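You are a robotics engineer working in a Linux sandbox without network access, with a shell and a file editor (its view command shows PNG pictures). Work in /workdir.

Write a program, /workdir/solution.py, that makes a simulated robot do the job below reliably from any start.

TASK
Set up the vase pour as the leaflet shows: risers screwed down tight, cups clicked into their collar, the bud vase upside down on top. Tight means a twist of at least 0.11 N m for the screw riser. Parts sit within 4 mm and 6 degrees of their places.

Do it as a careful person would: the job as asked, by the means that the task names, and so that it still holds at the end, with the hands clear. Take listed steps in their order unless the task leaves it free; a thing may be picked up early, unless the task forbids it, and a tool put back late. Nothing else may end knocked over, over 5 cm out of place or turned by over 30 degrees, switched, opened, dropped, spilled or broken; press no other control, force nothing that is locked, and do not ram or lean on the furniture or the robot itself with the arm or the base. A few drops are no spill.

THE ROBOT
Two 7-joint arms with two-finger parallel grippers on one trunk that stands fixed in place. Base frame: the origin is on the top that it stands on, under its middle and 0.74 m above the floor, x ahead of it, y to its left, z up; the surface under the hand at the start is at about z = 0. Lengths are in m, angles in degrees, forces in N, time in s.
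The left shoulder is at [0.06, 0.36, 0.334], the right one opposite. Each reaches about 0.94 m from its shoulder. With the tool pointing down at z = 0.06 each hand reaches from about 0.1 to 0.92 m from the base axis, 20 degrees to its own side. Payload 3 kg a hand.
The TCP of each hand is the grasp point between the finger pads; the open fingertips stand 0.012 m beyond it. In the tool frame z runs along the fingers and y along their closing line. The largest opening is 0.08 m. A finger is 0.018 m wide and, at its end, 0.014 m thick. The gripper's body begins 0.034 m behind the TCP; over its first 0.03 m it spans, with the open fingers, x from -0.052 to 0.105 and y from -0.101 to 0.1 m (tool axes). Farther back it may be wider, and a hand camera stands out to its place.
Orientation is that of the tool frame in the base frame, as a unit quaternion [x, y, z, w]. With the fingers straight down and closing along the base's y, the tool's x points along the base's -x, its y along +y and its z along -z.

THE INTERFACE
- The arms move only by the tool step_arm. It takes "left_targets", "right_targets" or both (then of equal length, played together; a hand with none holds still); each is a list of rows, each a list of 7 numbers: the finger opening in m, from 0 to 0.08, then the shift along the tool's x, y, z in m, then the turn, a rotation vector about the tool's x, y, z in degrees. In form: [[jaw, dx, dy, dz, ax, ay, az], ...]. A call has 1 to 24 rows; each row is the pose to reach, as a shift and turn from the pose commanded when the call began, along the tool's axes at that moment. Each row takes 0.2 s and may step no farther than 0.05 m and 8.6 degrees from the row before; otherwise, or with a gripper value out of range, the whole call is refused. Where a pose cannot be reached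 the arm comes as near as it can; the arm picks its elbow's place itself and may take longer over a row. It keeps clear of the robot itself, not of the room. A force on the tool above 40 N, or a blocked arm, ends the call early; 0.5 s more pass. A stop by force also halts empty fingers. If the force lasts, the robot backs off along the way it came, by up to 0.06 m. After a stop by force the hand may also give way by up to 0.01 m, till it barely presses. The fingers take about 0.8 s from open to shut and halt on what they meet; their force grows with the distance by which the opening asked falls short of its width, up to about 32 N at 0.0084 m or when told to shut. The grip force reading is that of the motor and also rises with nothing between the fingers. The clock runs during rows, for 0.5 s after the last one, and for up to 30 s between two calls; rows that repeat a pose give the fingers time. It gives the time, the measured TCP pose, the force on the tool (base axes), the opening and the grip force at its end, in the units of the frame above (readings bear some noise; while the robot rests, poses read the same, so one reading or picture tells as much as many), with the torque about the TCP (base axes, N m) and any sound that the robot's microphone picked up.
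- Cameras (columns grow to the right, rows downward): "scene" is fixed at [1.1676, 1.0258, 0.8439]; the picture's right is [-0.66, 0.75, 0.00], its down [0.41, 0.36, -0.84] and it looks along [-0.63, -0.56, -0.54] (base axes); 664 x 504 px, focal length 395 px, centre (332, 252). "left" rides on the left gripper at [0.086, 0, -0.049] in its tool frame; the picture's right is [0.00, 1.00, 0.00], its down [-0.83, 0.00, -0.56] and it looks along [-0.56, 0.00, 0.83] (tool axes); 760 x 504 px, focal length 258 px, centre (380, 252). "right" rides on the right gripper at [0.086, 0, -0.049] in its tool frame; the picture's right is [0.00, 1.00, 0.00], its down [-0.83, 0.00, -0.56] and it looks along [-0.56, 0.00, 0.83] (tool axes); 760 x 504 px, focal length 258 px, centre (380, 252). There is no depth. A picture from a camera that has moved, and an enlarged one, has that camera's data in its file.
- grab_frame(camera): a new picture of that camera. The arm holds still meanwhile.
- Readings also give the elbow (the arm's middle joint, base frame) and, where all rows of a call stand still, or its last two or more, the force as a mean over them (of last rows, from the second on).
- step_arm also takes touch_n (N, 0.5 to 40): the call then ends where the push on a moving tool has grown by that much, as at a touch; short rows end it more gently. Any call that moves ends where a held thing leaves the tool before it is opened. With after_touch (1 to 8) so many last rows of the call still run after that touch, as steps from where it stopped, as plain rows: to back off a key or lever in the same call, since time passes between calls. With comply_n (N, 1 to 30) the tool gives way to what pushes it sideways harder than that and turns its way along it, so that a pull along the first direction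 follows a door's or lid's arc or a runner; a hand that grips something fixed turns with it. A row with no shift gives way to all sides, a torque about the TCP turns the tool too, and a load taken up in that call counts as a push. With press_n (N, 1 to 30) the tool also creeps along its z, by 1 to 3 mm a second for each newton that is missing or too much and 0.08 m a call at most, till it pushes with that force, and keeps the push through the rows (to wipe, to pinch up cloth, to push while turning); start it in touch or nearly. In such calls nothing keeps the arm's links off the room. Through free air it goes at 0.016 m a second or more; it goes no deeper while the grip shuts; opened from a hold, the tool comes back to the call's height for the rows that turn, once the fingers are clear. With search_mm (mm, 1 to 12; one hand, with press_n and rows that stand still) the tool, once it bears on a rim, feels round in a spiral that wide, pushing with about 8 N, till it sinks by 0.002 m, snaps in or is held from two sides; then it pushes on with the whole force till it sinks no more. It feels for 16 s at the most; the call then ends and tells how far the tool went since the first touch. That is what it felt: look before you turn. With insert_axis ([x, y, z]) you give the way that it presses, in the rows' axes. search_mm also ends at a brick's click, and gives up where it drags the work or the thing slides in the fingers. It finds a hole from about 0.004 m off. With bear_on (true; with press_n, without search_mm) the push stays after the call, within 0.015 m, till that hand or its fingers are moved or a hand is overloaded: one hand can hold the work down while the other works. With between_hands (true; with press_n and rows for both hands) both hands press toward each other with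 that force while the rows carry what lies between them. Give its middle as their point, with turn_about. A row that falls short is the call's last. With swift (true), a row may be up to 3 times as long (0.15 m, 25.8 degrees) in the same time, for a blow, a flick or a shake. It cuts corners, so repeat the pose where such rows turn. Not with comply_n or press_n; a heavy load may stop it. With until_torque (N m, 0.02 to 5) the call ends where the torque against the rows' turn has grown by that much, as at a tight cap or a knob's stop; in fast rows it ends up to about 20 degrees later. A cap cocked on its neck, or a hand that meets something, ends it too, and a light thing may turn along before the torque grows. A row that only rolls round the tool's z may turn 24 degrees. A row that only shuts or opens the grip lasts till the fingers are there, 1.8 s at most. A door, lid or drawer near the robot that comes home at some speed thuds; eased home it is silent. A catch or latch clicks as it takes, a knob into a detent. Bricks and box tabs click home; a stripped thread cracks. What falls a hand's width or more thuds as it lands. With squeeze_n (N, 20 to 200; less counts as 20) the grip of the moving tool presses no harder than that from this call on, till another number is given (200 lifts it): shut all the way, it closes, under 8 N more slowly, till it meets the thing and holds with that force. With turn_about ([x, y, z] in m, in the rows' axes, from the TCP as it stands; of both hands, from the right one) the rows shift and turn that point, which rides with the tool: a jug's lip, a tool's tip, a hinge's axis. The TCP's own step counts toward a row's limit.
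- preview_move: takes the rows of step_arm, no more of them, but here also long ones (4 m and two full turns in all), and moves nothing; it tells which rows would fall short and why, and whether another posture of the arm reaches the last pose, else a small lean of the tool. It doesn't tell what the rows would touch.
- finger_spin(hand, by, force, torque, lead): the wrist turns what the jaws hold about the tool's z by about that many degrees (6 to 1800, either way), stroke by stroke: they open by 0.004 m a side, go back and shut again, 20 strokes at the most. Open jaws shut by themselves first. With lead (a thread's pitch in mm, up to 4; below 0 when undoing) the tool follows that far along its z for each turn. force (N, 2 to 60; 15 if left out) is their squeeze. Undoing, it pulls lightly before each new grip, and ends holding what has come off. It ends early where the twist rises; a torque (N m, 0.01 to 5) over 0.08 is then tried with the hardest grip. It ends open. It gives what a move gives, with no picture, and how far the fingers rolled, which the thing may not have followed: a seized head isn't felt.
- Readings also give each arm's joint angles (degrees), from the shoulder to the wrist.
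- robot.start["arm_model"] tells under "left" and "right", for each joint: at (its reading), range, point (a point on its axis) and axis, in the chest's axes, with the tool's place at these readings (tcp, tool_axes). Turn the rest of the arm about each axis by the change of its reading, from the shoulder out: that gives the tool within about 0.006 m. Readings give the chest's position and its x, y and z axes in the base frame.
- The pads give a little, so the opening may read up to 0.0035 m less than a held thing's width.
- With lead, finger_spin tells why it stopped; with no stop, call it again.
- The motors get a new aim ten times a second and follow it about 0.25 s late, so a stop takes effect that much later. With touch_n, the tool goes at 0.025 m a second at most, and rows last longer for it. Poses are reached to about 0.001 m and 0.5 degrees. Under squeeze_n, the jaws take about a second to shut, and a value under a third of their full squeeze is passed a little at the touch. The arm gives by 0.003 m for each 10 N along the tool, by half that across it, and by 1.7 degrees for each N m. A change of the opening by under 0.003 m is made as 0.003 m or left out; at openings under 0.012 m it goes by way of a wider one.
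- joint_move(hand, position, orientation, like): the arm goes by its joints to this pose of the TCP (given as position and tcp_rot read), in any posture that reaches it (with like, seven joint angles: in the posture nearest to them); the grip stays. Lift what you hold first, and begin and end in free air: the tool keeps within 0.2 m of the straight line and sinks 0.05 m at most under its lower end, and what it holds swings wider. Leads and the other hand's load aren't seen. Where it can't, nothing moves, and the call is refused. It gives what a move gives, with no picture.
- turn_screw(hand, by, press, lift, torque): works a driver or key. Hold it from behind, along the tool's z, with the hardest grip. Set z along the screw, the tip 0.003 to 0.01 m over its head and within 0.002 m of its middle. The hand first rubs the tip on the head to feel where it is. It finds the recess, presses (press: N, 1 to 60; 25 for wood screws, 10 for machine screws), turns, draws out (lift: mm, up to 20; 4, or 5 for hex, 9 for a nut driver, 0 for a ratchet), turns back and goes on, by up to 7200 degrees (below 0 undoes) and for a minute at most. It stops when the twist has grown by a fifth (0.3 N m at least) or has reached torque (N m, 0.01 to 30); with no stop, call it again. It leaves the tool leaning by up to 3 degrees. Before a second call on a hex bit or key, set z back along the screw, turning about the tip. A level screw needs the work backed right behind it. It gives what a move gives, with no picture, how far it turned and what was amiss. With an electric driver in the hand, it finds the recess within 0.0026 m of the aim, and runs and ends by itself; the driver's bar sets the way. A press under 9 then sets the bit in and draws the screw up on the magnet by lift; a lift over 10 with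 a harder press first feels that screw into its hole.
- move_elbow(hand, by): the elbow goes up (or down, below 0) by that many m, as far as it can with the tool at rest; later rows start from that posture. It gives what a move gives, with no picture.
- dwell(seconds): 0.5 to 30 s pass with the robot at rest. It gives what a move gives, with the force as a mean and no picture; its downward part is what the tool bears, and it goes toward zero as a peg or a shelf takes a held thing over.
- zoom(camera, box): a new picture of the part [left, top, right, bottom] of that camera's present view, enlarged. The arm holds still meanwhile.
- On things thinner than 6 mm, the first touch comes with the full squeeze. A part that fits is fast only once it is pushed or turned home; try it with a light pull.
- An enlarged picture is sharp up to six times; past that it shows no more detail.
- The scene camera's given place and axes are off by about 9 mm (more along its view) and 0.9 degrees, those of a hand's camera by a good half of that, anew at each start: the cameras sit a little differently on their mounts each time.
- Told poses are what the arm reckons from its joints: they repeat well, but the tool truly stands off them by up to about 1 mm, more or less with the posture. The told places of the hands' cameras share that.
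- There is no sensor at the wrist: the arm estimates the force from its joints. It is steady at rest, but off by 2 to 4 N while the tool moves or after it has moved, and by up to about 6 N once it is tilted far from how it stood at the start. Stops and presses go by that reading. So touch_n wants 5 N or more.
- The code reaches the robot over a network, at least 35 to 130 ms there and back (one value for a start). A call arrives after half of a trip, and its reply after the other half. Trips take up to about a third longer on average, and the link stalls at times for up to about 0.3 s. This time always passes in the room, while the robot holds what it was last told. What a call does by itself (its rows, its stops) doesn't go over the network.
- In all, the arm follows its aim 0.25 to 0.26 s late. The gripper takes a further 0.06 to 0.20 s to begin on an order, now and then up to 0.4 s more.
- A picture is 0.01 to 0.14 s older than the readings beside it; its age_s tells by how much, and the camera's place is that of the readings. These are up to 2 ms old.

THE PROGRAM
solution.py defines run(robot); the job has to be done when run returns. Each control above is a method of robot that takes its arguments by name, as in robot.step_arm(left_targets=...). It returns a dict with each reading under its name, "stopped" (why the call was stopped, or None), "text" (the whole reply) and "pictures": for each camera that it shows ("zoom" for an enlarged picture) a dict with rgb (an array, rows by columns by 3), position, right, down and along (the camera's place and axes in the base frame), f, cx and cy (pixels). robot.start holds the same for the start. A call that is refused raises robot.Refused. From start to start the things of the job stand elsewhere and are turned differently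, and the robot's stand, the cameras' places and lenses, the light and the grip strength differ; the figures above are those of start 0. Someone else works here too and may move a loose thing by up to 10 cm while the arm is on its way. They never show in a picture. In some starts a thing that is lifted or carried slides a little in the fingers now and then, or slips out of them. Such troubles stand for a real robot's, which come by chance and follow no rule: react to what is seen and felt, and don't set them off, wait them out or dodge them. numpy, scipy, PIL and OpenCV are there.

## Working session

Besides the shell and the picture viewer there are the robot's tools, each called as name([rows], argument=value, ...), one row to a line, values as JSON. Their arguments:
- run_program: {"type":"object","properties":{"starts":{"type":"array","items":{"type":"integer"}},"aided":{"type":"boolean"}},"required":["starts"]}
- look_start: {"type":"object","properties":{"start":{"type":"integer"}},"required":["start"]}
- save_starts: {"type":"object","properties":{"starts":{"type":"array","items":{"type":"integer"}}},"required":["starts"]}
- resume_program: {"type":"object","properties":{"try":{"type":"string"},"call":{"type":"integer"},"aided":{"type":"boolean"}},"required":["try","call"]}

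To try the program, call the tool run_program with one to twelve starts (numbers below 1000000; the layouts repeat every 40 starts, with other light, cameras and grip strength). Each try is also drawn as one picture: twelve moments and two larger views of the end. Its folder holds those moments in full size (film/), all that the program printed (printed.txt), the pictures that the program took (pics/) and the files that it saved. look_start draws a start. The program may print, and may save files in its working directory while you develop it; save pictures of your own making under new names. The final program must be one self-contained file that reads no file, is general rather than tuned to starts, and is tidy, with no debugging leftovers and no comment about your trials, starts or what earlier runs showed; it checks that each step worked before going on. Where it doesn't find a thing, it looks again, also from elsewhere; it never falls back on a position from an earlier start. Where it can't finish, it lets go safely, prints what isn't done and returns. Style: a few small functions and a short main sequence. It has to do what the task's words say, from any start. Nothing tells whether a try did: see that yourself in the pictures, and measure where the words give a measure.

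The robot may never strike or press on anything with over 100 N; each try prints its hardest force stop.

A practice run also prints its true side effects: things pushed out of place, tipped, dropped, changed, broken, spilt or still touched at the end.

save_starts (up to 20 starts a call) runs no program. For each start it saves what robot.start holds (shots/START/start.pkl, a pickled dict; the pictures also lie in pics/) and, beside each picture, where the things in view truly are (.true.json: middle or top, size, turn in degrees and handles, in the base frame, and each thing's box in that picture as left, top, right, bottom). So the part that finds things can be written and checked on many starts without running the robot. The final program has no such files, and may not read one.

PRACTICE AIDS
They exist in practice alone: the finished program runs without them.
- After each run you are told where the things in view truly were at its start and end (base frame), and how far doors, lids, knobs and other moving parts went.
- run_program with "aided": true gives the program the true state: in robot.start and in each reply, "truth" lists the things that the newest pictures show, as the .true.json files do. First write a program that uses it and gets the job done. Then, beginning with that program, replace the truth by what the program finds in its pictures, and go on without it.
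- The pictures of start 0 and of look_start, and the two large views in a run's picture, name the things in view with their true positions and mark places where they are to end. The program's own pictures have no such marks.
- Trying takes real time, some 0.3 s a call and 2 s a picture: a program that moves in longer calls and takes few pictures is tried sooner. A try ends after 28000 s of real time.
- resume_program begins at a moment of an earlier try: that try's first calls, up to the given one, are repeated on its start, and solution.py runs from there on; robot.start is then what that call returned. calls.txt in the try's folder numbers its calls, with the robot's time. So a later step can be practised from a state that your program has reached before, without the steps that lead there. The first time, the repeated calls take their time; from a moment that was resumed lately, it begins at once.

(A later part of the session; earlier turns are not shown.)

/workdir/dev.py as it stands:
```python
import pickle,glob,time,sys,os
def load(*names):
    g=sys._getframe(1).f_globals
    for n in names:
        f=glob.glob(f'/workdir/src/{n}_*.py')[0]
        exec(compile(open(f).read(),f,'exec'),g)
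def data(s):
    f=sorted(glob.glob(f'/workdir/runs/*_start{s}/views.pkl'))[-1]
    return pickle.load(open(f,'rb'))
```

```bash
cd /workdir && cat src/i_handle.py
```

```text
# ---------------------------------------------------------------- picking and placing

# Heights above a part's foot at which it is gripped from its top, and from its side.
END_GRIP = {RISER: 0.022, SLIM: 0.095, WIDE: 0.058, COLLAR: 0.0245, VASE: 0.085, LEVEL: 0.016}
SIDE_GRIPS = {RISER: (0.022, 0.027), SLIM: (0.07, 0.088, 0.05, 0.102, 0.025), WIDE: (0.025, 0.045), COLLAR: (0.008,),
              VASE: (0.059, 0.074, 0.044, 0.022), LEVEL: (0.016, 0.024)}
STANDING_TILTS = {RISER: (0, 8, -8, 16, -16)}
HOVER, SHOVE_JAW = 0.02, 0.012


def grip_at(kind, height, pitch, short=0.003):
    """The tool in a thing's frame, a little short of its axis at height; at pitch 0 it comes from the thing's top."""
    return pose(Z * (height - kind.height / 2), downward(0, pitch)) @ pose(-Z * short)


def side_grips(kind):
    """Grips across a thing's axis, each with its cost; shallow ones and those from foot to top come last."""
    pitches = np.arange(-180, 180, 7.5)
    grips = [(grip_at(kind, height, pitch, short), cost + 0.2 * rank ** 2) for short, cost in ((-0.002, 0), (0.003, 0.8))
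             for rank, height in enumerate(SIDE_GRIPS[kind]) for pitch in pitches]
    grips += [(grip_at(kind, height, pitch, 0.008), 2.5 + 0.2 * rank ** 2)
              for rank, height in enumerate(SIDE_GRIPS[kind]) for pitch in (75, 90, 105, -75, -90, -105)]
    if kind is LEVEL:
        grips += [(pose(rot=turn(X, 90)) @ grip_at(kind, kind.height / 2, pitch, short), cost)
                  for short, cost in ((0.012, 1), (0.0145, 4)) for pitch in pitches]
    return grips + [(pose(X * 0.003, axes(-X, side * Y)), 3.5) for side in (-1, 1) if kind is RISER]


def grips_for(thing):
    """The grips that suit the way a thing rests, each with its cost."""
    kind, grips = thing.kind, side_grips(thing.kind)
    if thing.axis[2] > 0.9:
        from_top = [(grip_at(kind, END_GRIP[kind], pitch), abs(pitch) / 12) for pitch in (0, 10, -10, 20, -20, 30, -30)]
        grips = from_top + [(grip, cost + 2) for grip, cost in grips[::2]]
    return grips + [(pose(X * along) @ grip, cost + 4) for grip, cost in grips for along in (-0.032, 0.032) if kind is LEVEL]


def opening(kind, grip):
    return min(OPEN, np.ptp(kind.skin @ grip[:3, 1]) + 0.015)


def squeeze(kind):
    return 200 if kind in (RISER, LEVEL) else 20


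def like_frames(kind, T):
    """The frames in which a thing fills the same room as in T, each at no cost."""
    T = pose(T[:3, 3], axes(T[:3, 2], Z + 0.001 * X)) if kind.round else T
    return [(T @ pose(rot=turn(Z, a)), 0) for a in range(0, 360, 15 if kind.round else 180)]


def pick_frames(thing):
    """The frames in which a thing may be gripped; the level also rolls into line with pads that come a little askew."""
    frames = like_frames(thing.kind, thing.T)
    axis, rolls, cost = (X, (-15, 15), 3) if thing.kind is LEVEL else (Z, (-5, 5), 0.5)
    return frames + [(T @ pose(rot=turn(axis, roll)), cost) for T, _ in frames for roll in rolls if abs(axis @ T[2, :3]) < 0.7]


def near_to(point):
    return lambda spots: -0.15 * np.linalg.norm(spots - point, axis=1)


def resting_frames(arm, thing, liking, tilts):
    """Frames in which a thing rests on a free spot at one of the tilts; leaning and pointing away from the robot cost."""
    radius = max(np.linalg.norm(thing.kind.skin @ turn(Y, tilt)[:2].T, axis=1).max() for tilt in tilts)
    spots = arm.scene.free_spots(thing, radius, liking, arm.chain.points[0])
    if not spots:
        raise Trouble(f"no free spot for the {thing.kind.name}")
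    turns = [(turn(Z, yaw) @ turn(Y, tilt), (wrap(tilt, 90) / 12) ** 2) for yaw in range(0, 360, 30) for tilt in tilts]
    return [(rested(thing.kind, rot, spot), cost + 0.15 * rank - 20 * liked + 0.5 * rot[0, 2])
            for rank, (spot, liked) in enumerate(zip(spots, liking(np.array(spots)))) for rot, cost in turns]


def ranked(arm, frames, grip, balls, without=()):
    """The frames in which the hand has room for a grip, each after its cost, the cheapest first."""
    tools = np.array([T for T, _ in frames]) @ grip
    slant, rise = np.abs(tools[:, 2, 1]), tools[:, 2, 2]
    outward = unit((tools[:, :3, 3] - arm.chain.points[0]) * (X + Y))
    cost = [cost for _, cost in frames] + np.arccos(np.clip(-rise, -1, 1)) ** 2 + 4 * slant + arm.scene.whims(len(frames))
    cost += np.sum((0.15 * tools[:, :3, 0] - 0.5 * tools[:, :3, 2]) * outward, 1)
    palms = carried(PALM, tools)
    possible = np.flatnonzero((slant < 0.4) & (rise < 0.4) & np.all(palms[..., 2] > palms[..., 3], 1))
    if len(possible):
        cost[possible] += arm.scene.risk(carried(balls, tools[possible]), without)
    return sorted(((cost[k], frames[k][0]) for k in possible if np.isfinite(cost[k])), key=lambda pair: pair[0])


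def best_reachable(arm, options, grip, balls, lift, without=()):
    """Cost, frame and posture of the best of the ranked frames that the arm can come to and leave."""
    best = np.inf, None, None
    for cost, frame in options:
        if cost + 0.4 < best[0]:
            tool = frame @ grip
            posture = arm.posture(tool, balls, (-BACK_OFF * tool[:3, 2], lift * Z), without=without)
            if posture is not None and cost + arm.chain.strain(posture) < best[0]:
                best = cost + arm.chain.strain(posture), frame, posture
    return best


def plan_pick(arm, thing, goals, depth):
    """The grip, frame and posture with which the arm best takes a thing to bring it to one of the goals."""
    frames, grips, plans, best = pick_frames(thing), grips_for(thing), [], (np.inf,)
    for grip, cost in grips:
        balls = hand_balls(opening(thing.kind, grip))
        picks = ranked(arm, frames, grip, balls)
        puts = picks and ranked(arm, goals, grip, balls, [thing])
        if puts:
            plans.append((cost + picks[0][0] + puts[0][0], cost, grip, balls, picks, puts))
    for bound, cost, grip, balls, picks, puts in sorted(plans, key=lambda plan: plan[0])[:20]:
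        if bound + 0.6 < best[0]:
            pick_cost, frame, posture = best_reachable(arm, picks[:24], grip, balls, LIFT, [thing])
            if pick_cost < np.inf:
                cost += pick_cost + best_reachable(arm, puts[:24], grip, balls, depth + HOVER, [thing])[0]
                best = (cost, grip, frame, posture) if cost < best[0] else best
    if best[0] == np.inf:
        at_goal = not any(ranked(arm, goals, grip, hand_balls(opening(thing.kind, grip)), [thing]) for grip, _ in grips)
        raise Blocked(f"no room to handle the {thing.kind.name}", goals[0][0][:3, 3] if at_goal else thing.middle)
    return best[1:]


def plan_put(arm, goals, depth):
    """The goal and posture that the arm best takes the held thing to, without turning it more than need be."""
    grip, now = inverse(arm.held.T), arm.T @ arm.held.T
    balls = hand_balls(opening(arm.held.kind, grip))
    goals = [(T, cost + 0.2 * Rotation.from_matrix(now[:3, :3].T @ T[:3, :3]).magnitude() ** 2) for T, cost in goals]
    cost, goal, posture = best_reachable(arm, ranked(arm, goals, grip, balls), grip, balls, depth + HOVER)
    if cost == np.inf:
        raise Blocked(f"no room for the hand at the {arm.held.kind.name}'s place", goals[0][0][:3, 3])
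    return goal, posture


def reach_for(arm, thing, tool, posture):
    """Brings the open fingers round a thing, after a last look that it is still there."""
    arm.set_jaw(opening(thing.kind, inverse(thing.T) @ tool))
    arm.approach(tool, posture, -BACK_OFF * tool[:3, 2])
    if vacated(thing, arm.look()):
        raise Trouble(f"the {thing.kind.name} has moved")
    arm.move(tool, touch_n=8)


def close_on(arm, held):
    """Shuts the fingers on a thing that is posed in the tool frame, and checks their opening."""
    arm.set_jaw(0, squeeze_n=squeeze(held.kind))
    if abs(held.distance(Y * arm.width / 2 + np.outer((-0.006, 0.003, 0.012), Z)).min()) > 0.005:
        raise Trouble(f"the fingers did not close on the {held.kind.name} as they should")


def check_hold(arm, view):
    """Notes how the held thing sits between the pads by now; one that has slid far has to be gripped anew."""
    if arm.grasp:
        slide, distance = slide_between(arm.held, arm.grasp, view)
        squeezed = abs(view.jaw - arm.grasp.jaw)
        arm.held, arm.grasp = Thing(arm.held.kind, slide @ arm.held.T), view if distance < LONG_SLIDE else None
        if distance > 0.003 or squeezed > 0.003:
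            raise Trouble(f"the {arm.held.kind.name} has slid in the fingers")


def pick(arm, thing, goals, depth=0.0):
    """Takes up a loose thing in a way that suits the goals; one that slides in the fingers is put back."""
    grip, frame, posture = plan_pick(arm, thing, goals, depth)
    reach_for(arm, thing, frame @ grip, posture)
    held = Thing(thing.kind, inverse(grip))
    close_on(arm, held)
    arm.held = held
    arm.scene.loose.remove(thing)
    arm.grasp = arm.look()
    arm.move(shifted(arm.T, LIFT * Z))
    try:
        check_hold(arm, arm.look())
    except Trouble:
        touch_down(arm, frame @ grip)
        let_go(arm)
        raise


def hover(arm, goals, depth=0.0, base=None):
    """Carries the held thing over the best of the goals; gives the tool pose that puts it there."""
    goal, posture = plan_put(arm, goals, depth)
    arm.approach(goal @ inverse(arm.held.T), posture, Z * (depth + HOVER))
    view = arm.look()
    check_hold(arm, view)
    if base and vacated(base, view, Thing(arm.held.kind, arm.T @ arm.held.T)):
        raise Trouble(f"the {base.kind.name} has moved")
    return goal @ inverse(arm.held.T)


def touch_down(arm, tool, farther=0.012):
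    """Lowers the held thing till it bears, to tool or a little farther; gives how far above tool that was."""
    arm.move(raised(tool, arm.T[2, 3]), step=0.01)
    arm.sink(shifted(tool, -Z * farther))
    return arm.T[2, 3] - tool[2, 3]


def let_go(arm):
    """Opens the fingers, draws them back and notes the thing as loose."""
    held, arm.held = arm.held, None
    thing = Thing(held.kind, arm.T @ held.T)
    arm.set_jaw(opening(held.kind, inverse(held.T)))
    arm.scene.loose.append(thing)
    back_off(arm)
    return thing


def back_off(arm):
    arm.retreat([-BACK_OFF * arm.T[:3, 2], BACK_OFF * unit(Z - arm.T[:3, 2]), BACK_OFF * Z])


def put_down(arm, goals):
    touch_down(arm, hover(arm, goals), LONG_SLIDE + 0.01)
    thing = let_go(arm)
    thing.T = settled(thing)
    return thing


def set_aside(arm):
    """Puts what is held down nearby: squarely if the grip allows it, or else on an edge from which it sinks to lying."""
    for lean in (0, 8, 16, 24, 36):
        tilts = {0, 180, 90 + lean, 90 - lean, lean - 90, -lean - 90}
        with suppress(Blocked):
            return put_down(arm, resting_frames(arm, arm.held, near_to(arm.T[:3, 3]), tilts))
    raise Trouble(f"no way to put the {arm.held.kind.name} down")


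def shift_to_spot(arm, thing, liking, tilts):
    """Sets a thing down on a free spot, with its axis at one of the tilts from upright."""
    goals = resting_frames(arm, thing, liking, tilts)
    pick(arm, thing, goals)
    return put_down(arm, goals)


def turn_over(arm, thing):
    """Sets a thing down a quarter turn nearer to standing on its foot."""
    far = thing.axis[2] < -0.7 or (thing.kind is LEVEL and abs(thing.T[2, 1]) > 0.7)
    tilts = (90, -90) if far else STANDING_TILTS.get(thing.kind, (0,))
    return shift_to_spot(arm, thing, near_to((2 * thing.middle + arm.scene.pan.middle) / 3), tilts)


def shoves(scene, thing):
    """Unhindered shifts along the ground that give a thing more room, the best first; what lies goes lengthwise."""
    lies = thing.kind is LEVEL or abs(thing.axis[2]) < 0.7
    length = bearing(thing.axis if thing.kind.round else thing.T[:3, 0])
    others = [other for other in scene.obstacles() if other is not thing and other not in scene.boards]
    options, least_inland = [], min(0.07, scene.inland(thing.middle) - 0.005)
    for veer, far in product((0, 8, -8, 180, 172, 188) if lies else range(0, 360, 20), (0.04, 0.07, 0.1)):
        shift = far * heading(length + veer)
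        track = thing.skin + Z * 0.002 + np.linspace(0, shift, 8)[:, None]
        gaps = scene.gaps(np.insert(track, 3, 0, 2), [thing])
        if np.all(gaps > np.minimum(gaps[0], 0) - 0.002) and scene.inland(thing.middle + shift) > least_inland:
            before, after = np.min([other.distance(track[[0, -1]]) for other in others], 0).clip(0, 0.035).mean(1)
            options.append((after - before - 0.01 * far, shift))
    return [shift for gain, shift in sorted(options, key=lambda option: -option[0]) if gain > 0.001]


def shove(arm, thing):
    """Pushes a thing that is too hemmed in for any grip aside with the fingertips."""
    balls = hand_balls(SHOVE_JAW)
    for shift in shoves(arm.scene, thing):
        way = unit(shift)
        behind = thing.middle + way * (((thing.skin - thing.middle) @ way).min() - 0.03)
        behind[2], stroke = thing.skin[:, 2].min() + FINGERTIP, shift + 0.015 * way
        frames = [(pose(behind + Z * lift + np.cross(Z, way) * aside, downward(bearing(way) + yaw, pitch)), 60 * (lift + abs(aside)))
                  for lift, aside in product((0.005, 0.012, 0.022), (0, 0.008, -0.008)) if lift < np.ptp(thing.skin[:, 2]) - 0.003
                  for yaw, pitch in product(range(0, 360, 90), range(-45, 46, 15))]
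        for _, tool in ranked(arm, frames, np.eye(4), balls):
            if (posture := arm.posture(tool, balls, (BACK_OFF * Z, stroke), without=[thing])) is not None:
                arm.set_jaw(SHOVE_JAW)
                arm.approach(tool, posture, BACK_OFF * Z)
                arm.move(tool, touch_n=8)
                arm.slide(shifted(tool, stroke), touch_n=8)
                thing.T = shifted(thing.T, way * max((arm.T - tool)[:3, 3] @ way - 0.015, 0))
                return arm.retreat([BACK_OFF * Z - 0.02 * way, BACK_OFF * Z])
    raise Blocked(f"the {thing.kind.name} cannot be pushed aside", thing.middle)


def make_room(arms, scene, room):
    """Moves the loose thing that most crowds a room to a spot away from it; what was just moved comes last."""
    def crowding(thing):
        return thing.middle[2] - thing.distance(room).min() - (flat_gap(thing.middle, scene.cleared) < 0.015)

    def liking(spots):
        apart = np.linalg.norm(spots[:, None] + Z * thing.kind.height - room, axis=2).min(1)
        return near_to(thing.middle)(spots) + np.minimum(apart - max(0.11, thing.distance(room).min() + 0.07), 0)

    things = [thing for thing in scene.loose if thing.kind is not CANVAS and thing.distance(room).min() < 0.25]
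    for thing in sorted(things, key=crowding, reverse=True):
        arm = arm_for(arms, thing.middle)
        tilt = 90 * round(angle(locate(arm, thing).axis, Z) / 90)
        with suppress(Blocked):
            scene.cleared = shift_to_spot(arm, thing, liking, {tilt, -tilt % 360}).middle
            return
        if scene.hems_in(thing):
            with suppress(Blocked):
                return shove(arm, thing)
    raise Trouble("nothing can be moved out of the way")


def come_over(arm, thing, height, jaw):
    """Brings the fingers, pointing down, over a standing thing; gives the tool pose at height above its foot."""
    grip, balls = grip_at(thing.kind, height, 0, 0), hand_balls(jaw)
    frames = like_frames(thing.kind, pose(thing.middle, axes(Z, thing.T[:3, 0])))
    frames = [(T, 0.2 * np.radians(angle((T @ grip)[:3, 0], arm.T[:3, 0])) ** 2) for T, _ in frames]
    _, frame, posture = best_reachable(arm, ranked(arm, frames, grip, balls, [thing]), grip, balls, LIFT, [thing])
    if frame is None:
        raise Blocked(f"no room over the {thing.kind.name}", thing.middle)
    arm.set_jaw(jaw)
    arm.approach(frame @ grip, posture, Z * 0.035)
    return frame @ grip
```

```bash
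cd /workdir && cat src/g_arm.py
```

```text
# ---------------------------------------------------------------- the arms

DETOURS = [np.radians([turn_in, -lift, 0, bend, 0, wrist, 0]) for lift, bend, wrist, turn_in in sorted(
    product((0, 12, 25, 45), (0, 20, -20), (0, 35), (0, 15, -15)), key=np.linalg.norm)]
BACK_OFF, LIFT = 0.06, 0.03
LEVELS = (0, 0.075, 0.09, 0.11, 0.135, 0.16, 0.195, 0.23, 0.28, 0.33, 0.38)


class Arm:
    """One arm with its hand and camera; held is the thing in the fingers, posed in the tool frame, and grasp a view of it."""

    def __init__(self, robot, side, scene):
        self.robot, self.side, self.scene, self.chain = robot, side, scene, Chain(robot.start, side)
        self.mirror = np.array([1, 1 if side == "right" else -1, 1])
        self.fix, self.gain, self.jaw = np.eye(4), np.ones(3), OPEN
        self.held = self.grasp = self.other = None
        self.read(robot.start)

    def read(self, reply):
        side = self.side
        self.T = pose(reply[f"{side}_position"], Rotation.from_quat(reply[f"{side}_tcp_rot"]).as_matrix())
        self.q, self.width = np.radians(reply[f"{side}_joint angles"]), reply[f"{side}_width"]
        if self.held and self.width < 0.5 * self.held.kind.half[1]:
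            name, self.held = self.held.kind.name, None
            raise Trouble(f"the {name} is no longer in the fingers")

    def call(self, control, **arguments):
        try:
            reply = getattr(self.robot, control)(**arguments)
        except self.robot.Refused as refusal:
            raise Refusal(f"{control} was refused: {refusal}") from None
        self.read(reply)
        return reply

    def rows(self, poses, start=None):
        moves = [inverse(self.T if start is None else start) @ T for T in poses]
        rows = [[self.jaw, *T[:3, 3], *Rotation.from_matrix(T[:3, :3]).as_rotvec(degrees=True)] for T in moves]
        return {f"{self.side}_targets": np.array(rows).tolist()}

    def set_jaw(self, jaw, **options):
        if jaw != self.jaw or options:
            self.jaw = jaw
            self.call("step_arm", **self.rows([self.T] * 2), **options)

    def slide(self, goal, step=0.025, start=None, **options):
        """Moves the tool toward goal in a straight line, gently if it holds something; tells whether nothing stopped it."""
        start = self.T if start is None else start
        poses = line(start, goal, min(step, 0.012), 5) if self.held else line(start, goal, step, 7)
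        return not any(self.call("step_arm", **self.rows(poses[k:k + 24]), **options)["stopped"]
                       for k in range(0, len(poses), 24))

    def arrives(self, goal, **options):
        """Slides to goal, unless the tool is there already; tells whether it got there."""
        return np.abs(goal - self.T).max() < 0.0005 or (
            self.slide(goal, **options) and np.linalg.norm((goal - self.T)[:3, 3]) < 0.005)

    def move(self, goal, **options):
        if not self.arrives(goal, **options):
            raise Trouble(f"the {self.side} hand was held up")

    def sink(self, goal):
        """Feels its way toward goal till the tool is held up; tells whether that happened."""
        while True:
            before = self.T
            if self.slide(goal, step=0.002, touch_n=5):
                return False
            if np.linalg.norm((self.T - before)[:3, 3]) < 0.0015:
                return True

    def gaps(self, postures, balls, without=()):
        """For each posture, how far the arm stays from the desk, from each obstacle and from the other arm."""
        balls, other = arm_balls(self.chain, postures, balls), arm_balls(self.other.chain, self.other.q[None], PALM[::3])
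        return np.column_stack([self.scene.gaps(balls, without), gap_between(balls, other) - 0.012])

    def is_clear(self, postures, balls, margin=0.0, without=()):
        return self.gaps(postures, balls, without).min() > margin

    def keeps_off(self, postures, balls, margin):
        """Whether the arm keeps a gap of margin, less only near the ends, when it passes through postures."""
        gaps, tips = self.gaps(postures, balls), carried(balls, self.chain.forward(postures)[0])[:, len(PALM), :3]
        need = [gaps[end] - 0.2 * np.abs(gaps[end]) - 0.0005 + 0.15 * np.linalg.norm(tips - tips[end], axis=1)[:, None]
                for end in (0, -1)]
        return np.all(gaps >= np.minimum(np.minimum(*need), margin))

    def way(self, posture, T, shift):
        """The postures on a straight way from T, or None."""
        return self.chain.follow(posture, [T, *line(T, shifted(T, shift), 0.015, 7)])

    def can_leave(self, posture, T, exits, balls, margin=0.0, without=()):
        ways = (self.way(posture, T, shift) for shift in exits)
        return all(way is not None and self.is_clear(way, balls, margin, without) for way in ways)

    def posture(self, T, balls, exits=(Z * 0.01,), margin=0.0, without=()):
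        """A posture that reaches T and can leave it by each of the shifts in exits, or None."""
        return next((q for q in self.chain.postures(T) if self.can_leave(q, T, exits, balls, margin, without)), None)

    def swing(self, posture):
        """Goes to a posture by the joints, in pieces that bow little, so as to keep to the way that was checked."""
        between, size = (self.q + posture) / 2, np.abs(posture - self.q)
        middle, end = self.chain.forward(np.array([between, posture]))[0]
        bow = (middle - (self.T + end) / 2)[:3, 3]
        if size[:6].max() < 1.2 and np.linalg.norm(bow) < 0.1 and middle[2, 3] > min(self.T[2, 3], end[2, 3]) - 0.025:
            try:
                if self.call("joint_move", hand=self.side, position=end[:3, 3].tolist(), like=np.degrees(posture).tolist(),
                             orientation=Rotation.from_matrix(end[:3, :3]).as_quat().tolist())["stopped"]:
                    raise Trouble(f"the {self.side} arm was held up")
                return
            except Refusal:
                if size.max() < 0.2:
                    raise
        self.swing(between)
        self.swing(posture)

    def glide(self, goal, exits=()):
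        """Goes to goal by the lowest straight way after which the exits stay open; tells whether there is one."""
        balls = hand_balls(self.width, self.held)
        for level in LEVELS:
            postures = self.chain.follow(self.q, [self.T, *arch(self.T, goal, level, 0.02, 6)])
            if postures is not None and self.chain.room(postures[-1]) > 10 and self.keeps_off(postures, balls, 0.016):
                if self.can_leave(postures[-1], goal, exits, balls[:0]):
                    stops = self.T, raised(self.T, level), raised(goal, level), goal
                    for start, stop in zip(stops, stops[1:]):
                        self.move(stop, start=start)  # From the planned start, so that a half turn goes the checked way round.
                    return True
        return False

    def travel(self, goal, posture, may_rise=True):
        """Swings to goal, rising and sinking at the ends and bending its way as far as the things between ask for."""
        balls, ends = hand_balls(self.width, self.held), []
        for level in LEVELS[:1] + LEVELS[3::2]:
            rise, sink = (Z * max(level - T[2, 3], 0) for T in (self.T, goal))
            up, down = self.way(self.q, self.T, rise), self.way(posture, goal, sink)
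            if not may_rise or up is None or not (self.keeps_off(up, balls, 0) and self.is_clear(up[-1:], balls)):
                rise, up = np.zeros(3), [self.q]
            if down is not None and self.is_clear(down, balls):
                ends.append((rise, sink, up[-1], down[-1]))
        for detour, (rise, sink, first, last) in product(DETOURS, ends):
            stops = [first, (first + last) / 2 + detour, last] if detour.any() else [first, last]
            postures = np.vstack([np.linspace(a, b, 4 + int(np.abs(a - b).max() / 0.07)) for a, b in zip(stops, stops[1:])])
            room = self.chain.room(postures)
            if room.min() > min(7, room[0], room[-1]) - 1 and self.keeps_off(postures, balls, 0.03):
                if not self.arrives(shifted(self.T, rise)):
                    return self.travel(goal, posture, may_rise=False)
                for stop in stops[1:]:
                    self.swing(stop)
                return self.move(goal, touch_n=10) if sink.any() else None
        if not self.glide(goal):
            self.edge_away(balls)
            raise Trouble(f"no free way for the {self.side} arm")

    def edge_away(self, balls):
        """Moves a little way toward where the arm has most room, so that the next plan begins from there."""
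        def crowding(shift):
            way = self.way(self.q, self.T, shift)
            return np.inf if way is None else np.exp(-self.gaps(way[-1:], balls) / 0.02).sum() + self.chain.strain(way[-1])

        self.retreat(sorted(BACK_OFF * unit([v for v in product((-1, 0, 1), (-1, 0, 1), (0, 1)) if any(v)]), key=crowding))

    def approach(self, T, posture, shift):
        """Goes to where a straight move back along shift ends at T; what is held is carried low and evenly."""
        if not (self.held and self.glide(shifted(T, shift), (-shift, -shift - BACK_OFF * T[:3, 2]))):
            if (way := self.way(posture, T, shift)) is None:
                raise Trouble(f"the {self.side} hand cannot come in straight")
            self.travel(shifted(T, shift), way[-1])

    def retreat(self, shifts):
        """Moves by the first of the shifts that leaves room, or else by the one that leaves the most."""
        balls, options = hand_balls(self.width, self.held), []
        for shift in shifts:
            way = self.way(self.q, self.T, shift)
            if way is not None:
                options.append((min(self.gaps(way[1:], balls).min(), 0), shift))
        if options:
            self.move(shifted(self.T, max(options, key=lambda option: option[0])[1]), step=0.015)

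    def park(self):
        """Makes room for the other arm."""
        if self.T[1, 3] * self.mirror[1] > -0.39 or self.T[2, 3] < 0.3:
            for x, y in product((0.42, 0.52), (-0.46, -0.4)):
                rest = pose(self.mirror * (x, y, 0.34), downward(0))
                if (posture := self.posture(rest, PALM)) is not None:
                    return self.travel(rest, posture)

    def look(self):
        picture = self.robot.grab_frame(camera=self.side)["pictures"][self.side]
        return View.of(picture, self.width, self.fix, self.gain)

    def look_from(self, tools):
        """A view from each of the tool poses that can be reached."""
        self.set_jaw(OPEN)
        views = []
        for T in tools:
            posture = self.posture(T, hand_balls(OPEN), margin=0.03)
            if posture is not None:
                self.travel(T, posture)
                views.append(self.look())
        return views

    def inspect(self, thing):
        """Two close views of a thing, from either side."""
        heights = max(0.2, 1.8 * thing.kind.reach) + np.array([0, 0.06, 0.13])
        outward = bearing(thing.middle - self.chain.points[0]) + (0, 20, -20)[self.scene.setbacks % 3]
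        for height, aside, yaw, back in product(heights, (0, 0.5, -0.5), outward + np.array([0, 40, -40]), (0.1, 0.5, -0.2)):
            eyes = [thing.middle + height * (Z + turn(Z, yaw) @ (-back, aside + side, 0)) for side in (-0.55, 0.55)]
            tools = [eye_pose(eye, yaw, 22 - 50 * back) for eye in eyes]
            if all(self.posture(T, hand_balls(OPEN), margin=0.03) is not None for T in tools):
                return self.look_from(tools)
        raise Trouble(f"no place to see the {thing.kind.name} from")


def arm_for(arms, point):
    """The arm on the side of point, with the other one parked."""
    arm = arms[int(point[1] > 0.1)]
    arm.other.park()
    return arm


def move_together(arms, paths, **options):
    """Plays a path for each arm, each beginning at the arm's present aim; tells whether nothing stopped them."""
    for k in range(1, len(paths[0]), 24):
        rows = [arm.rows(path[k:k + 24], path[k - 1]) for arm, path in zip(arms, paths)]
        reply = arms[0].call("step_arm", **rows[0], **rows[1], **options)
        arms[1].read(reply)
        if reply["stopped"]:
            return False
    return True
```

```bash
cd /workdir && cat src/h_survey.py src/j_canvas.py
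```

```text
# ---------------------------------------------------------------- looking over the desk

# Eye, yaw and pitch of the right hand's views; the left hand takes their mirror images.
CROSSING_VIEWS = [((0.56, 0.01, 0.3), 200, 30), ((0.51, 0.09, 0.29), 110, 52), ((0.44, -0.17, 0.3), 60, 0),
                  ((0.52, 0, 0.3), -40, 30), ((0.48, -0.05, 0.36), 0, 25)]
SURVEY_VIEWS = [((0.42, -0.2, 0.4), 0, 22), ((0.62, -0.14, 0.37), 20, 28), ((0.62, -0.44, 0.37), 0, 28),
                ((0.42, -0.44, 0.39), 0, 22)]
STANDPOINTS = [(0, 0, 0), (-0.06, 0.07, 0.05), (0.07, 0.03, -0.03)]
PARTS = {CANVAS: 1, WIDE: 1, VASE: 1, SLIM: 1, RISER: 4, COLLAR: 1, LEVEL: 1}
TEAL_STAIN = np.array([-0.063, 0.013, -0.004])


def tour(arms, side, stations, shift=(0, 0, 0)):
    arm = arms[side]
    arm.other.park()
    return arm.look_from([eye_pose(arm.mirror * np.add(eye, shift), arm.mirror[1] * yaw, pitch)
                          for eye, yaw, pitch in stations])


def first_look(arms, shift):
    """Calibrates both hand cameras; gives each one's survey views, and the crossing views of both."""
    sides, crossing = [], []
    for side, arm in enumerate(arms):
        close, wide = tour(arms, side, CROSSING_VIEWS, shift), tour(arms, side, SURVEY_VIEWS, shift)
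        arm.fix, arm.gain = calibrate(close + wide)
        sides.append([replace(view, fix=arm.fix, gain=arm.gain) for view in wide])
        crossing += [replace(view, fix=arm.fix, gain=arm.gain) for view in close]
    return sides, crossing


def find_pan(views):
    """The pan, with its x axis pointing away from the teal stain, as in the leaflet."""
    for pan in search(PAN, 1, views):
        stain = TEAL_STAIN + floor_grid((-0.012, 0.012), (-0.012, 0.012), 0, 0.002)
        return Thing(PAN, max((pan.T, pan.T @ pose(rot=turn(Z, 180))),
                              key=lambda T: occupied(views, "teal", apply(T, stain)).sum()))
    raise Trouble("the pan is not in sight")


def blobs(mask, grid, least):
    """The flat coordinates of the cells of each connected patch that has least cells or more."""
    count, labels = cv2.connectedComponents(cv2.morphologyEx(mask.astype(np.uint8), cv2.MORPH_OPEN, np.ones((2, 2))))
    return [np.float32(grid[labels == k, :2]) for k in range(1, count) if np.sum(labels == k) >= least]


def map_room(scene, views, crossing):
    """Notes the pan, the desk's outline, the boards and all that must not be touched."""
    pan = find_pan(views)
    known = search(CANVAS, 1, views, [pan], 0.036, ANY_MOTION)
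    leaflet = search(LEAFLET, 1, views + crossing, [pan, *known], least=0.35)
    boards = search(BOARD, 2, views, least=0.2)
    grid = floor_grid((0.1, 0.95), (-0.85, 0.7), 0.002, 0.01)
    wood = blobs(occupied(views, "wood", grid) > 0.4, grid, 200)
    if not (known and leaflet and wood and len(boards) == 2):
        raise Trouble("the canvas, the leaflet or a parts board is not in sight")
    desk = cv2.convexHull(np.vstack(wood))
    (_, wall), (front, left) = desk[:, 0].min(0), desk[:, 0].max(0)
    strange = np.min([thing.distance(grid + Z * 0.02) for thing in [pan, *known, *leaflet]], 0) > 0.045
    strange &= (grid[..., 0] < front - 0.02) & (grid[..., 1] > wall + 0.02) & (grid[..., 1] < left - 0.2)
    cloth = occupied(views, "grey", grid + Z * 0.02) - occupied(views, "blue", grid + Z * 0.02) > 0.6
    heaps = blobs(cloth & strange, grid, 60)
    scene.fixed = [*leaflet, cuboid((0.5, wall - 0.035, 0.5), (1.4, 0.1, 1)),
                   cuboid((0, 0, -0.02), (0.15, 0.1, 0.049), known[0].T),
                   *(post(np.array([0.05, y, 0]), 0.11, 0.14) for y in (-0.36, 0.36)),
                   *(cuboid((0, 0, 0.085), (*size, 0.17), pose((*middle, 0), turn(Z, yaw)))
                     for middle, size, yaw in map(cv2.minAreaRect, heaps))]
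    scene.pan, scene.boards, scene.desk = pan, boards, desk


def find_parts(scene, sides):
    """Searches the desk, the pan and the canvas for the parts that are missing."""
    for kind, count in PARTS.items():
        near, far = sides[::-1] if kind in (CANVAS, WIDE, VASE) else sides
        furniture = [thing for thing in scene.fixed if kind is not CANVAS or thing.kind is LEAFLET]
        for views, ground in product((near, far), (0.036, 0.047, 0.012) if kind is CANVAS else (0.006, 0.064)):
            known = scene.built + scene.loose
            missing = count - sum(thing.kind is kind for thing in known)
            if missing > 0:
                found = search(kind, missing, views, known + furniture, ground, ANY_MOTION, doubt=scene.doubt)
                scene.loose += [thing for thing in found if scene.inland(thing.middle) > -0.03]


def recognise(scene, sides):
    """The loose things that still show where they were noted; a built part that has left its place is loose again."""
    found = []
    for thing in scene.loose + scene.built[len(STUDS):]:
        views = sides[int(thing.middle[1] > 0.05)]
        seen, backing = refit(thing, views)
        if thing in scene.built:
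            if sum(vacated(thing, view) for view in views) < 2 and (backing < 0.5 or flat_gap(seen.middle, thing.middle) < 0.008):
                continue
            scene.built.remove(thing)
        if backing > 0.5:
            found.append(seen)
    return found


def survey(arms, scene):
    """Finds the pan and all loose parts, looking again from elsewhere while one is missing."""
    for shift in np.roll(STANDPOINTS, -(scene.setbacks // 2), 0):
        try:
            if scene.pan:
                sides = [tour(arms, side, SURVEY_VIEWS, shift) for side in (0, 1)]
                follow_pan(scene, sides[0] + sides[1])
            else:
                sides, crossing = first_look(arms, shift)
                map_room(scene, sides[0] + sides[1], crossing)
        except Trouble as trouble:
            print("Looking again:", trouble)
            continue
        scene.loose = recognise(scene, sides)
        find_parts(scene, sides)
        if len(scene.built + scene.loose) == sum(PARTS.values()):
            return
    if not scene.pan:
        raise Trouble("the desk could not be made out")


def follow_pan(scene, views):
    """Notes where the pan is now; what is built on it has gone along."""
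    pan, backing = best_fit(PAN, [scene.pan.T], views, outline(views, PAN.paint), FLAT_MOTION)
    if backing < 0.5:
        pan = find_pan(views)
        if pan.T[:3, 0] @ scene.pan.T[:3, 0] < 0:
            pan.T = pan.T @ pose(rot=turn(Z, 180))
    scene.move_pan(pan.T)


def look_closely(arm, thing):
    """Close views of a thing; the things around it must be where they were."""
    views = arm.inspect(thing)
    for other in arm.scene.loose + arm.scene.built[len(STUDS):]:
        hider = thing if thing.middle[2] > other.middle[2] else None
        if np.linalg.norm(other.middle - thing.middle) < 0.2 and all(vacated(other, view, hider) for view in views):
            raise Trouble(f"the {other.kind.name} has moved")
    return views


def measure(arm, thing, doubt=None):
    """Looks closely at a thing and notes its pose, and in the same views those of the canvas and pan under it."""
    scene, views = arm.scene, look_closely(arm, thing)
    if thing is scene.pan:
        return follow_pan(scene, views)
    seen, backing = refit(thing, views, doubt)
    twins = [other for other in scene.built if other.kind is thing.kind and other is not thing]
    if backing < 0.4 or any(twin.distance(seen.middle) < 0 for twin in twins):
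        scene.loose = [other for other in scene.loose if other is not thing]
        raise Trouble(f"the {thing.kind.name} is not where it was")
    canvas = scene.part(CANVAS)
    if canvas and canvas is not thing and flat_gap(seen.middle, canvas.middle) < 0.1:
        pan, top = (fit(base, outline(views, base.kind.paint), FLAT_MOTION, (3, 2, 1.5, 1, 1)) for base in (scene.pan, canvas))
        scene.move_pan(pan.T)
        canvas.T = top.T
    thing.T = seen.T @ FLIP if thing.kind is LEVEL and lacks_vial(seen, views) else seen.T


def locate(arm, thing):
    """Measures a thing that lies about, which may be either way round and must touch the ground."""
    measure(arm, thing, arm.scene.doubt)
    drop = arm.scene.drop(thing)
    thing.T = shifted(thing.T, -Z * drop * (abs(drop) < 0.004))
    return thing


# ---------------------------------------------------------------- carrying the canvas between both hands

CORNER_PLAY, CLAMP_FORCE = 0.012, 10
CANVAS_BALLS = beads(floor_grid((-0.092, 0.093), (-0.069, 0.07), 0, 0.023).reshape(-1, 3), 0.0085)
# Ways to hold the corners, the safest first: the leans of the fingers, and how far their tips reach below the lower edge.
CRADLES = [((10, 15, 5), 0.011), ((15, 10, 20, 5, 25), 0.008), ((15, 5, 25, 35), -0.004)]


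def corner_grips(corner, leans, below):
    """Tool poses in the canvas's frame with the open fingers astride a corner, each with its cost."""
    edge = CANVAS.half * (corner - Z) - unit(corner) * OPEN / 2
    return [(pose(edge, downward(bearing(corner), lean)) @ pose((-0.009, 0, below - FINGERTIP), turn(Z, spin)), rank)
            for rank, lean in enumerate(leans) for spin in (0, 180)]


def eased(grip, play=CORNER_PLAY):
    """A corner grip with the fingers drawn away from the canvas by play."""
    return shifted(grip, play * unit(grip[:3, 3] * (X + Y)))


def corner_plans(arm, canvas, grips, path, without):
    """Cost, grip, first posture and body of the ways in which an arm can keep one of the grips along a path."""
    balls, plans = hand_balls(OPEN), []
    for grip, cost in grips:
        ends = np.vstack([path[[0, -1]] @ T for T in (grip, eased(grip))])
        if arm.scene.risk(carried(balls, ends), without).max() < np.inf:
            for posture in arm.chain.postures(canvas.T @ grip):
                postures = arm.chain.follow(posture, path @ grip)
                if postures is not None and arm.scene.gaps(arm_balls(arm.chain, postures, balls), without).min() > 0:
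                    body = arm_balls(arm.chain, postures[::3], PALM[::3])
                    plans.append((cost + arm.chain.strain(postures).max() + arm.scene.whims(1)[0], grip, posture, body))
    return plans


def best_carry(arms, canvas, place, cradle, without):
    """The goal, the carrying height and each arm's plan that keep the arms farthest from trouble, or None."""
    for height in (0.09, 0.115, 0.145):
        options = []
        for (goal, _), (a, b) in product(like_frames(CANVAS, place), product((-1, 1), repeat=2)):
            corner, path = a * X + b * Y, np.array([canvas.T, *arch(canvas.T, goal, height, 0.02, 5)])
            if (canvas.T[:3, :3] @ corner)[1] < 0 and arms[0].scene.gaps(carried(CANVAS_BALLS, path[3:-2]), without).min() > 0.008:
                for right, left in product(*(corner_plans(arm, canvas, corner_grips(side * corner, *cradle), path, without)
                                             for arm, side in zip(arms, (1, -1)))):
                    gap = gap_between(right[3], left[3]).min()
                    if gap > 0.01:
                        options.append((right[0] + left[0] + 0.04 / gap, goal, height, (right, left)))
        if options:
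            return min(options, key=lambda option: option[0])[1:]


def plan_carry(arms, canvas, place):
    """The goal, the carrying height, and each arm's grip and posture; clearing the way goes before a less safe hold."""
    scene = arms[0].scene
    for rank, cradle in enumerate(CRADLES):
        if best := best_carry(arms, canvas, place, cradle, [canvas]):
            return *best[:2], [plan[1:3] for plan in best[2]]
        if scene.setbacks < 3 + 2 * rank and (best := best_carry(arms, canvas, place, cradle, scene.loose)):
            raise Blocked("no room to carry the canvas", [plan[3][..., :3] for plan in best[2]])
    raise Blocked("no way to carry the canvas", canvas.middle)


def draw_together(arms, by):
    """Moves each hand toward the other one; gives the force with which they then push on what is between them."""
    span, steps = unit((arms[1].T - arms[0].T)[:3, 3]), np.linspace(0, by, 2 + int(abs(by) / 0.002))
    move_together(arms, [[shifted(arm.T, side * step * span) for step in steps] for arm, side in zip(arms, (1, -1))])
    reply = arms[0].call("dwell", seconds=0.5)
    arms[1].read(reply)
    return np.subtract(reply["left_force"], reply["right_force"]) @ span / 2


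def clamp(arms, canvas, holds):
    """Presses two opposite corners between the hands; gives each hand's aim in the canvas's frame."""
    for arm in arms:
        arm.park()
    for arm, (grip, posture) in zip(arms[::-1], holds[::-1]):
        arm.set_jaw(OPEN)
        arm.approach(canvas.T @ eased(grip), posture, BACK_OFF * Z)
    if any(vacated(canvas, arm.look()) for arm in arms):
        raise Trouble("the canvas has moved")
    for arm, (grip, _) in zip(arms, holds):
        arm.move(canvas.T @ eased(grip), touch_n=8)
    idle = draw_together(arms, CORNER_PLAY - 0.004)
    for play in np.arange(0.002, -0.015, -0.002):
        if draw_together(arms, 0.002) > idle + CLAMP_FORCE:
            return [eased(grip, play) for grip, _ in holds]
    raise Trouble("the hands did not meet the canvas")


def held_canvas(arms, grips):
    """The canvas's pose as the hands that clamp it give it."""
    frames = [arm.T @ inverse(grip) for arm, grip in zip(arms, grips)]
    have, want = (arms[1].T - arms[0].T)[:3, 3], frames[0][:3, :3] @ (grips[1] - grips[0])[:3, 3]
    return pose((frames[0] + frames[1])[:3, 3] / 2, turn(Z, bearing(have) - bearing(want)) @ frames[0][:3, :3])


def carry(arms, grips, goal, height=0.0, step=0.012, **options):
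    """Takes the clamped canvas to goal by way of height; tells whether nothing stopped it."""
    now = held_canvas(arms, grips)
    poses = np.array([now, *arch(now, goal, height, step, 3)])
    return move_together(arms, [poses @ grip for grip in grips], **options)


def let_down(arms, grips, level):
    """Lowers the canvas till it bears, at most to level."""
    for _ in range(8):
        now = held_canvas(arms, grips)
        if carry(arms, grips, shifted(now, Z * (level - now[2, 3])), step=0.002, touch_n=5):
            return
        if now[2, 3] - held_canvas(arms, grips)[2, 3] < 0.001:
            return


def lay_canvas(arms, canvas, place):
    """Carries the canvas to its place and lets it down there."""
    goal, height, holds = plan_carry(arms, canvas, place)
    grips, above = clamp(arms, canvas, holds), shifted(goal, Z * 0.018)
    try:
        if not (carry(arms, grips, above, height) and carry(arms, grips, above)):
            raise Trouble("the canvas was held up on its way")
    finally:
        let_down(arms, grips, goal[2, 3] - 0.004)
        canvas.T = held_canvas(arms, grips)
        draw_together(arms, -CORNER_PLAY - 0.005)
        for arm in arms:
            arm.retreat([BACK_OFF * Z, -BACK_OFF * arm.T[:3, 2]])
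```

```bash
cd /workdir && (timeout 500 python3 mock.py 32 33 34 35 > o1.txt 2>&1 & timeout 500 python3 mock.py 36 37 38 39 > o2.txt 2>&1; wait); cut -c1-200 o1.txt | tail -20; cut -c1-200 o2.txt | tail -20; ls runs/038; ls runs | tail -5
```

```text
Setback: the wide cup is in the way
   carry 0.145 turn 85 [([0.56, 0.23], 10, 'out'), ([0.64, 0.4], 10, 'out')] t 10
32 sim 1212 s, calls 292, pics 102, cpu 35 built 10
   carry 0.09 turn -10 [([0.54, 0.3], 10, 'out'), ([0.62, 0.48], 10, 'out')] t 3
Setback: no free way for the right arm
Setback: no free way for the right arm
33 sim 1240 s, calls 317, pics 112, cpu 47 built 10
Setback: no room to carry the canvas
   carry 0.09 turn 90 [([0.55, 0.26], 10, 'out'), ([0.64, 0.43], 10, 'out')] t 4
34 sim 1265 s, calls 324, pics 118, cpu 41 built 10
Setback: no room to carry the canvas
   carry 0.09 turn 12 [([0.59, 0.31], 25, 'out'), ([0.71, 0.48], 15, 'in')] t 60
35 sim 1263 s, calls 326, pics 118, cpu 156 built 10
Setback: no room to handle the riser
   carry 0.09 turn 11 [([0.53, 0.22], 10, 'out'), ([0.63, 0.38], 10, 'out')] t 5
36 sim 1248 s, calls 319, pics 118, cpu 35 built 10
   carry 0.09 turn 0 [([0.53, 0.22], 10, 'out'), ([0.63, 0.38], 10, 'out')] t 6
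37 sim 1230 s, calls 307, pics 108, cpu 45 built 10
Setback: no room to handle the riser
Setback: no room to handle the riser
Setback: no room to carry the canvas
   carry 0.09 turn 6 [([0.53, 0.21], 10, 'out'), ([0.66, 0.36], 10, 'out')] t 3
38 sim 1336 s, calls 363, pics 138, cpu 49 built 10
   carry 0.09 turn -10 [([0.53, 0.24], 10, 'out'), ([0.61, 0.41], 10, 'out')] t 3
39 sim 1185 s, calls 284, pics 100, cpu 23 built 10
038_start36
038_start37
038_start38
038_start39
040_start35ls: cannot access 'runs/038': No such file or directory
```

```bash
cd /workdir && ls -lt runs | head -20; ls runs/040_start35; cat runs/040_start35/printed.txt | tail -20 | cut -c1-200; for s in 32 37 101 35; do echo == $s; cat runs/038_start$s/printed.txt | cut -c1-200; done
```

```text
total 652
drwxr-xr-x 4 agent agent 4096 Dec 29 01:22 040_start35
drwxr-xr-x 4 agent agent 4096 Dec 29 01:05 038_start101
drwxr-xr-x 4 agent agent 4096 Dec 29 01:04 038_start35
drwxr-xr-x 4 agent agent 4096 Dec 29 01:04 038_start39
drwxr-xr-x 4 agent agent 4096 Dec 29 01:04 038_start34
drwxr-xr-x 4 agent agent 4096 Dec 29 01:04 038_start38
drwxr-xr-x 4 agent agent 4096 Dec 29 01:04 038_start33
drwxr-xr-x 4 agent agent 4096 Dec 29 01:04 038_start37
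drwxr-xr-x 4 agent agent 4096 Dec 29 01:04 038_start32
drwxr-xr-x 4 agent agent 4096 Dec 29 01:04 038_start36
drwxr-xr-x 4 agent agent 4096 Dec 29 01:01 038_start105
drwxr-xr-x 4 agent agent 4096 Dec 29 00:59 038_start106
drwxr-xr-x 4 agent agent 4096 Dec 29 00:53 038_start108
drwxr-xr-x 4 agent agent 4096 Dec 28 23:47 037_start25
drwxr-xr-x 3 agent agent 4096 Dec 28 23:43 036_start25
drwxr-xr-x 4 agent agent 4096 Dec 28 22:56 035_start68
drwxr-xr-x 4 agent agent 4096 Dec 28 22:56 035_start28
drwxr-xr-x 4 agent agent 4096 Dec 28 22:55 035_start21
drwxr-xr-x 4 agent agent 4096 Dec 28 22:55 035_start25
calls.txt
film
film.png
held_051.pkl
held_056.pkl
held_130.pkl
held_135.pkl
log.txt
pics
printed.txt
solution.py
state_1_call77.pkl
state_2_call158.pkl
state_s_call111.pkl
state_s_call34.pkl
Setback: the riser is no longer in the fingers
== 32
Setback: the wide cup is in the way
Setback: the fingertips did not meet the slim cup
== 37
Setback: the riser has moved
Setback: the riser is no longer in the fingers
Setback: no room to handle the level
Setback: no room to handle the level
Setback: the level does not stand in its place
== 101
Setback: the riser has moved
Setback: the wide cup is in the way
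Setback: the riser is not tight on its nut
== 35
Setback: the riser did not find its seat
Setback: no room for the hand at the riser's place
Setback: no room for the hand at the riser's place
Setback: no room for the hand at the riser's place
Setback: no room for the hand at the riser's place
Setback: no room for the hand at the riser's place
Setback: no room for the hand at the riser's place
Setback: no room for the hand at the riser's place
Setback: no room for the hand at the riser's place
Not done: riser, riser, riser, riser, canvas, level, wide cup, collar, slim cup, vase
```

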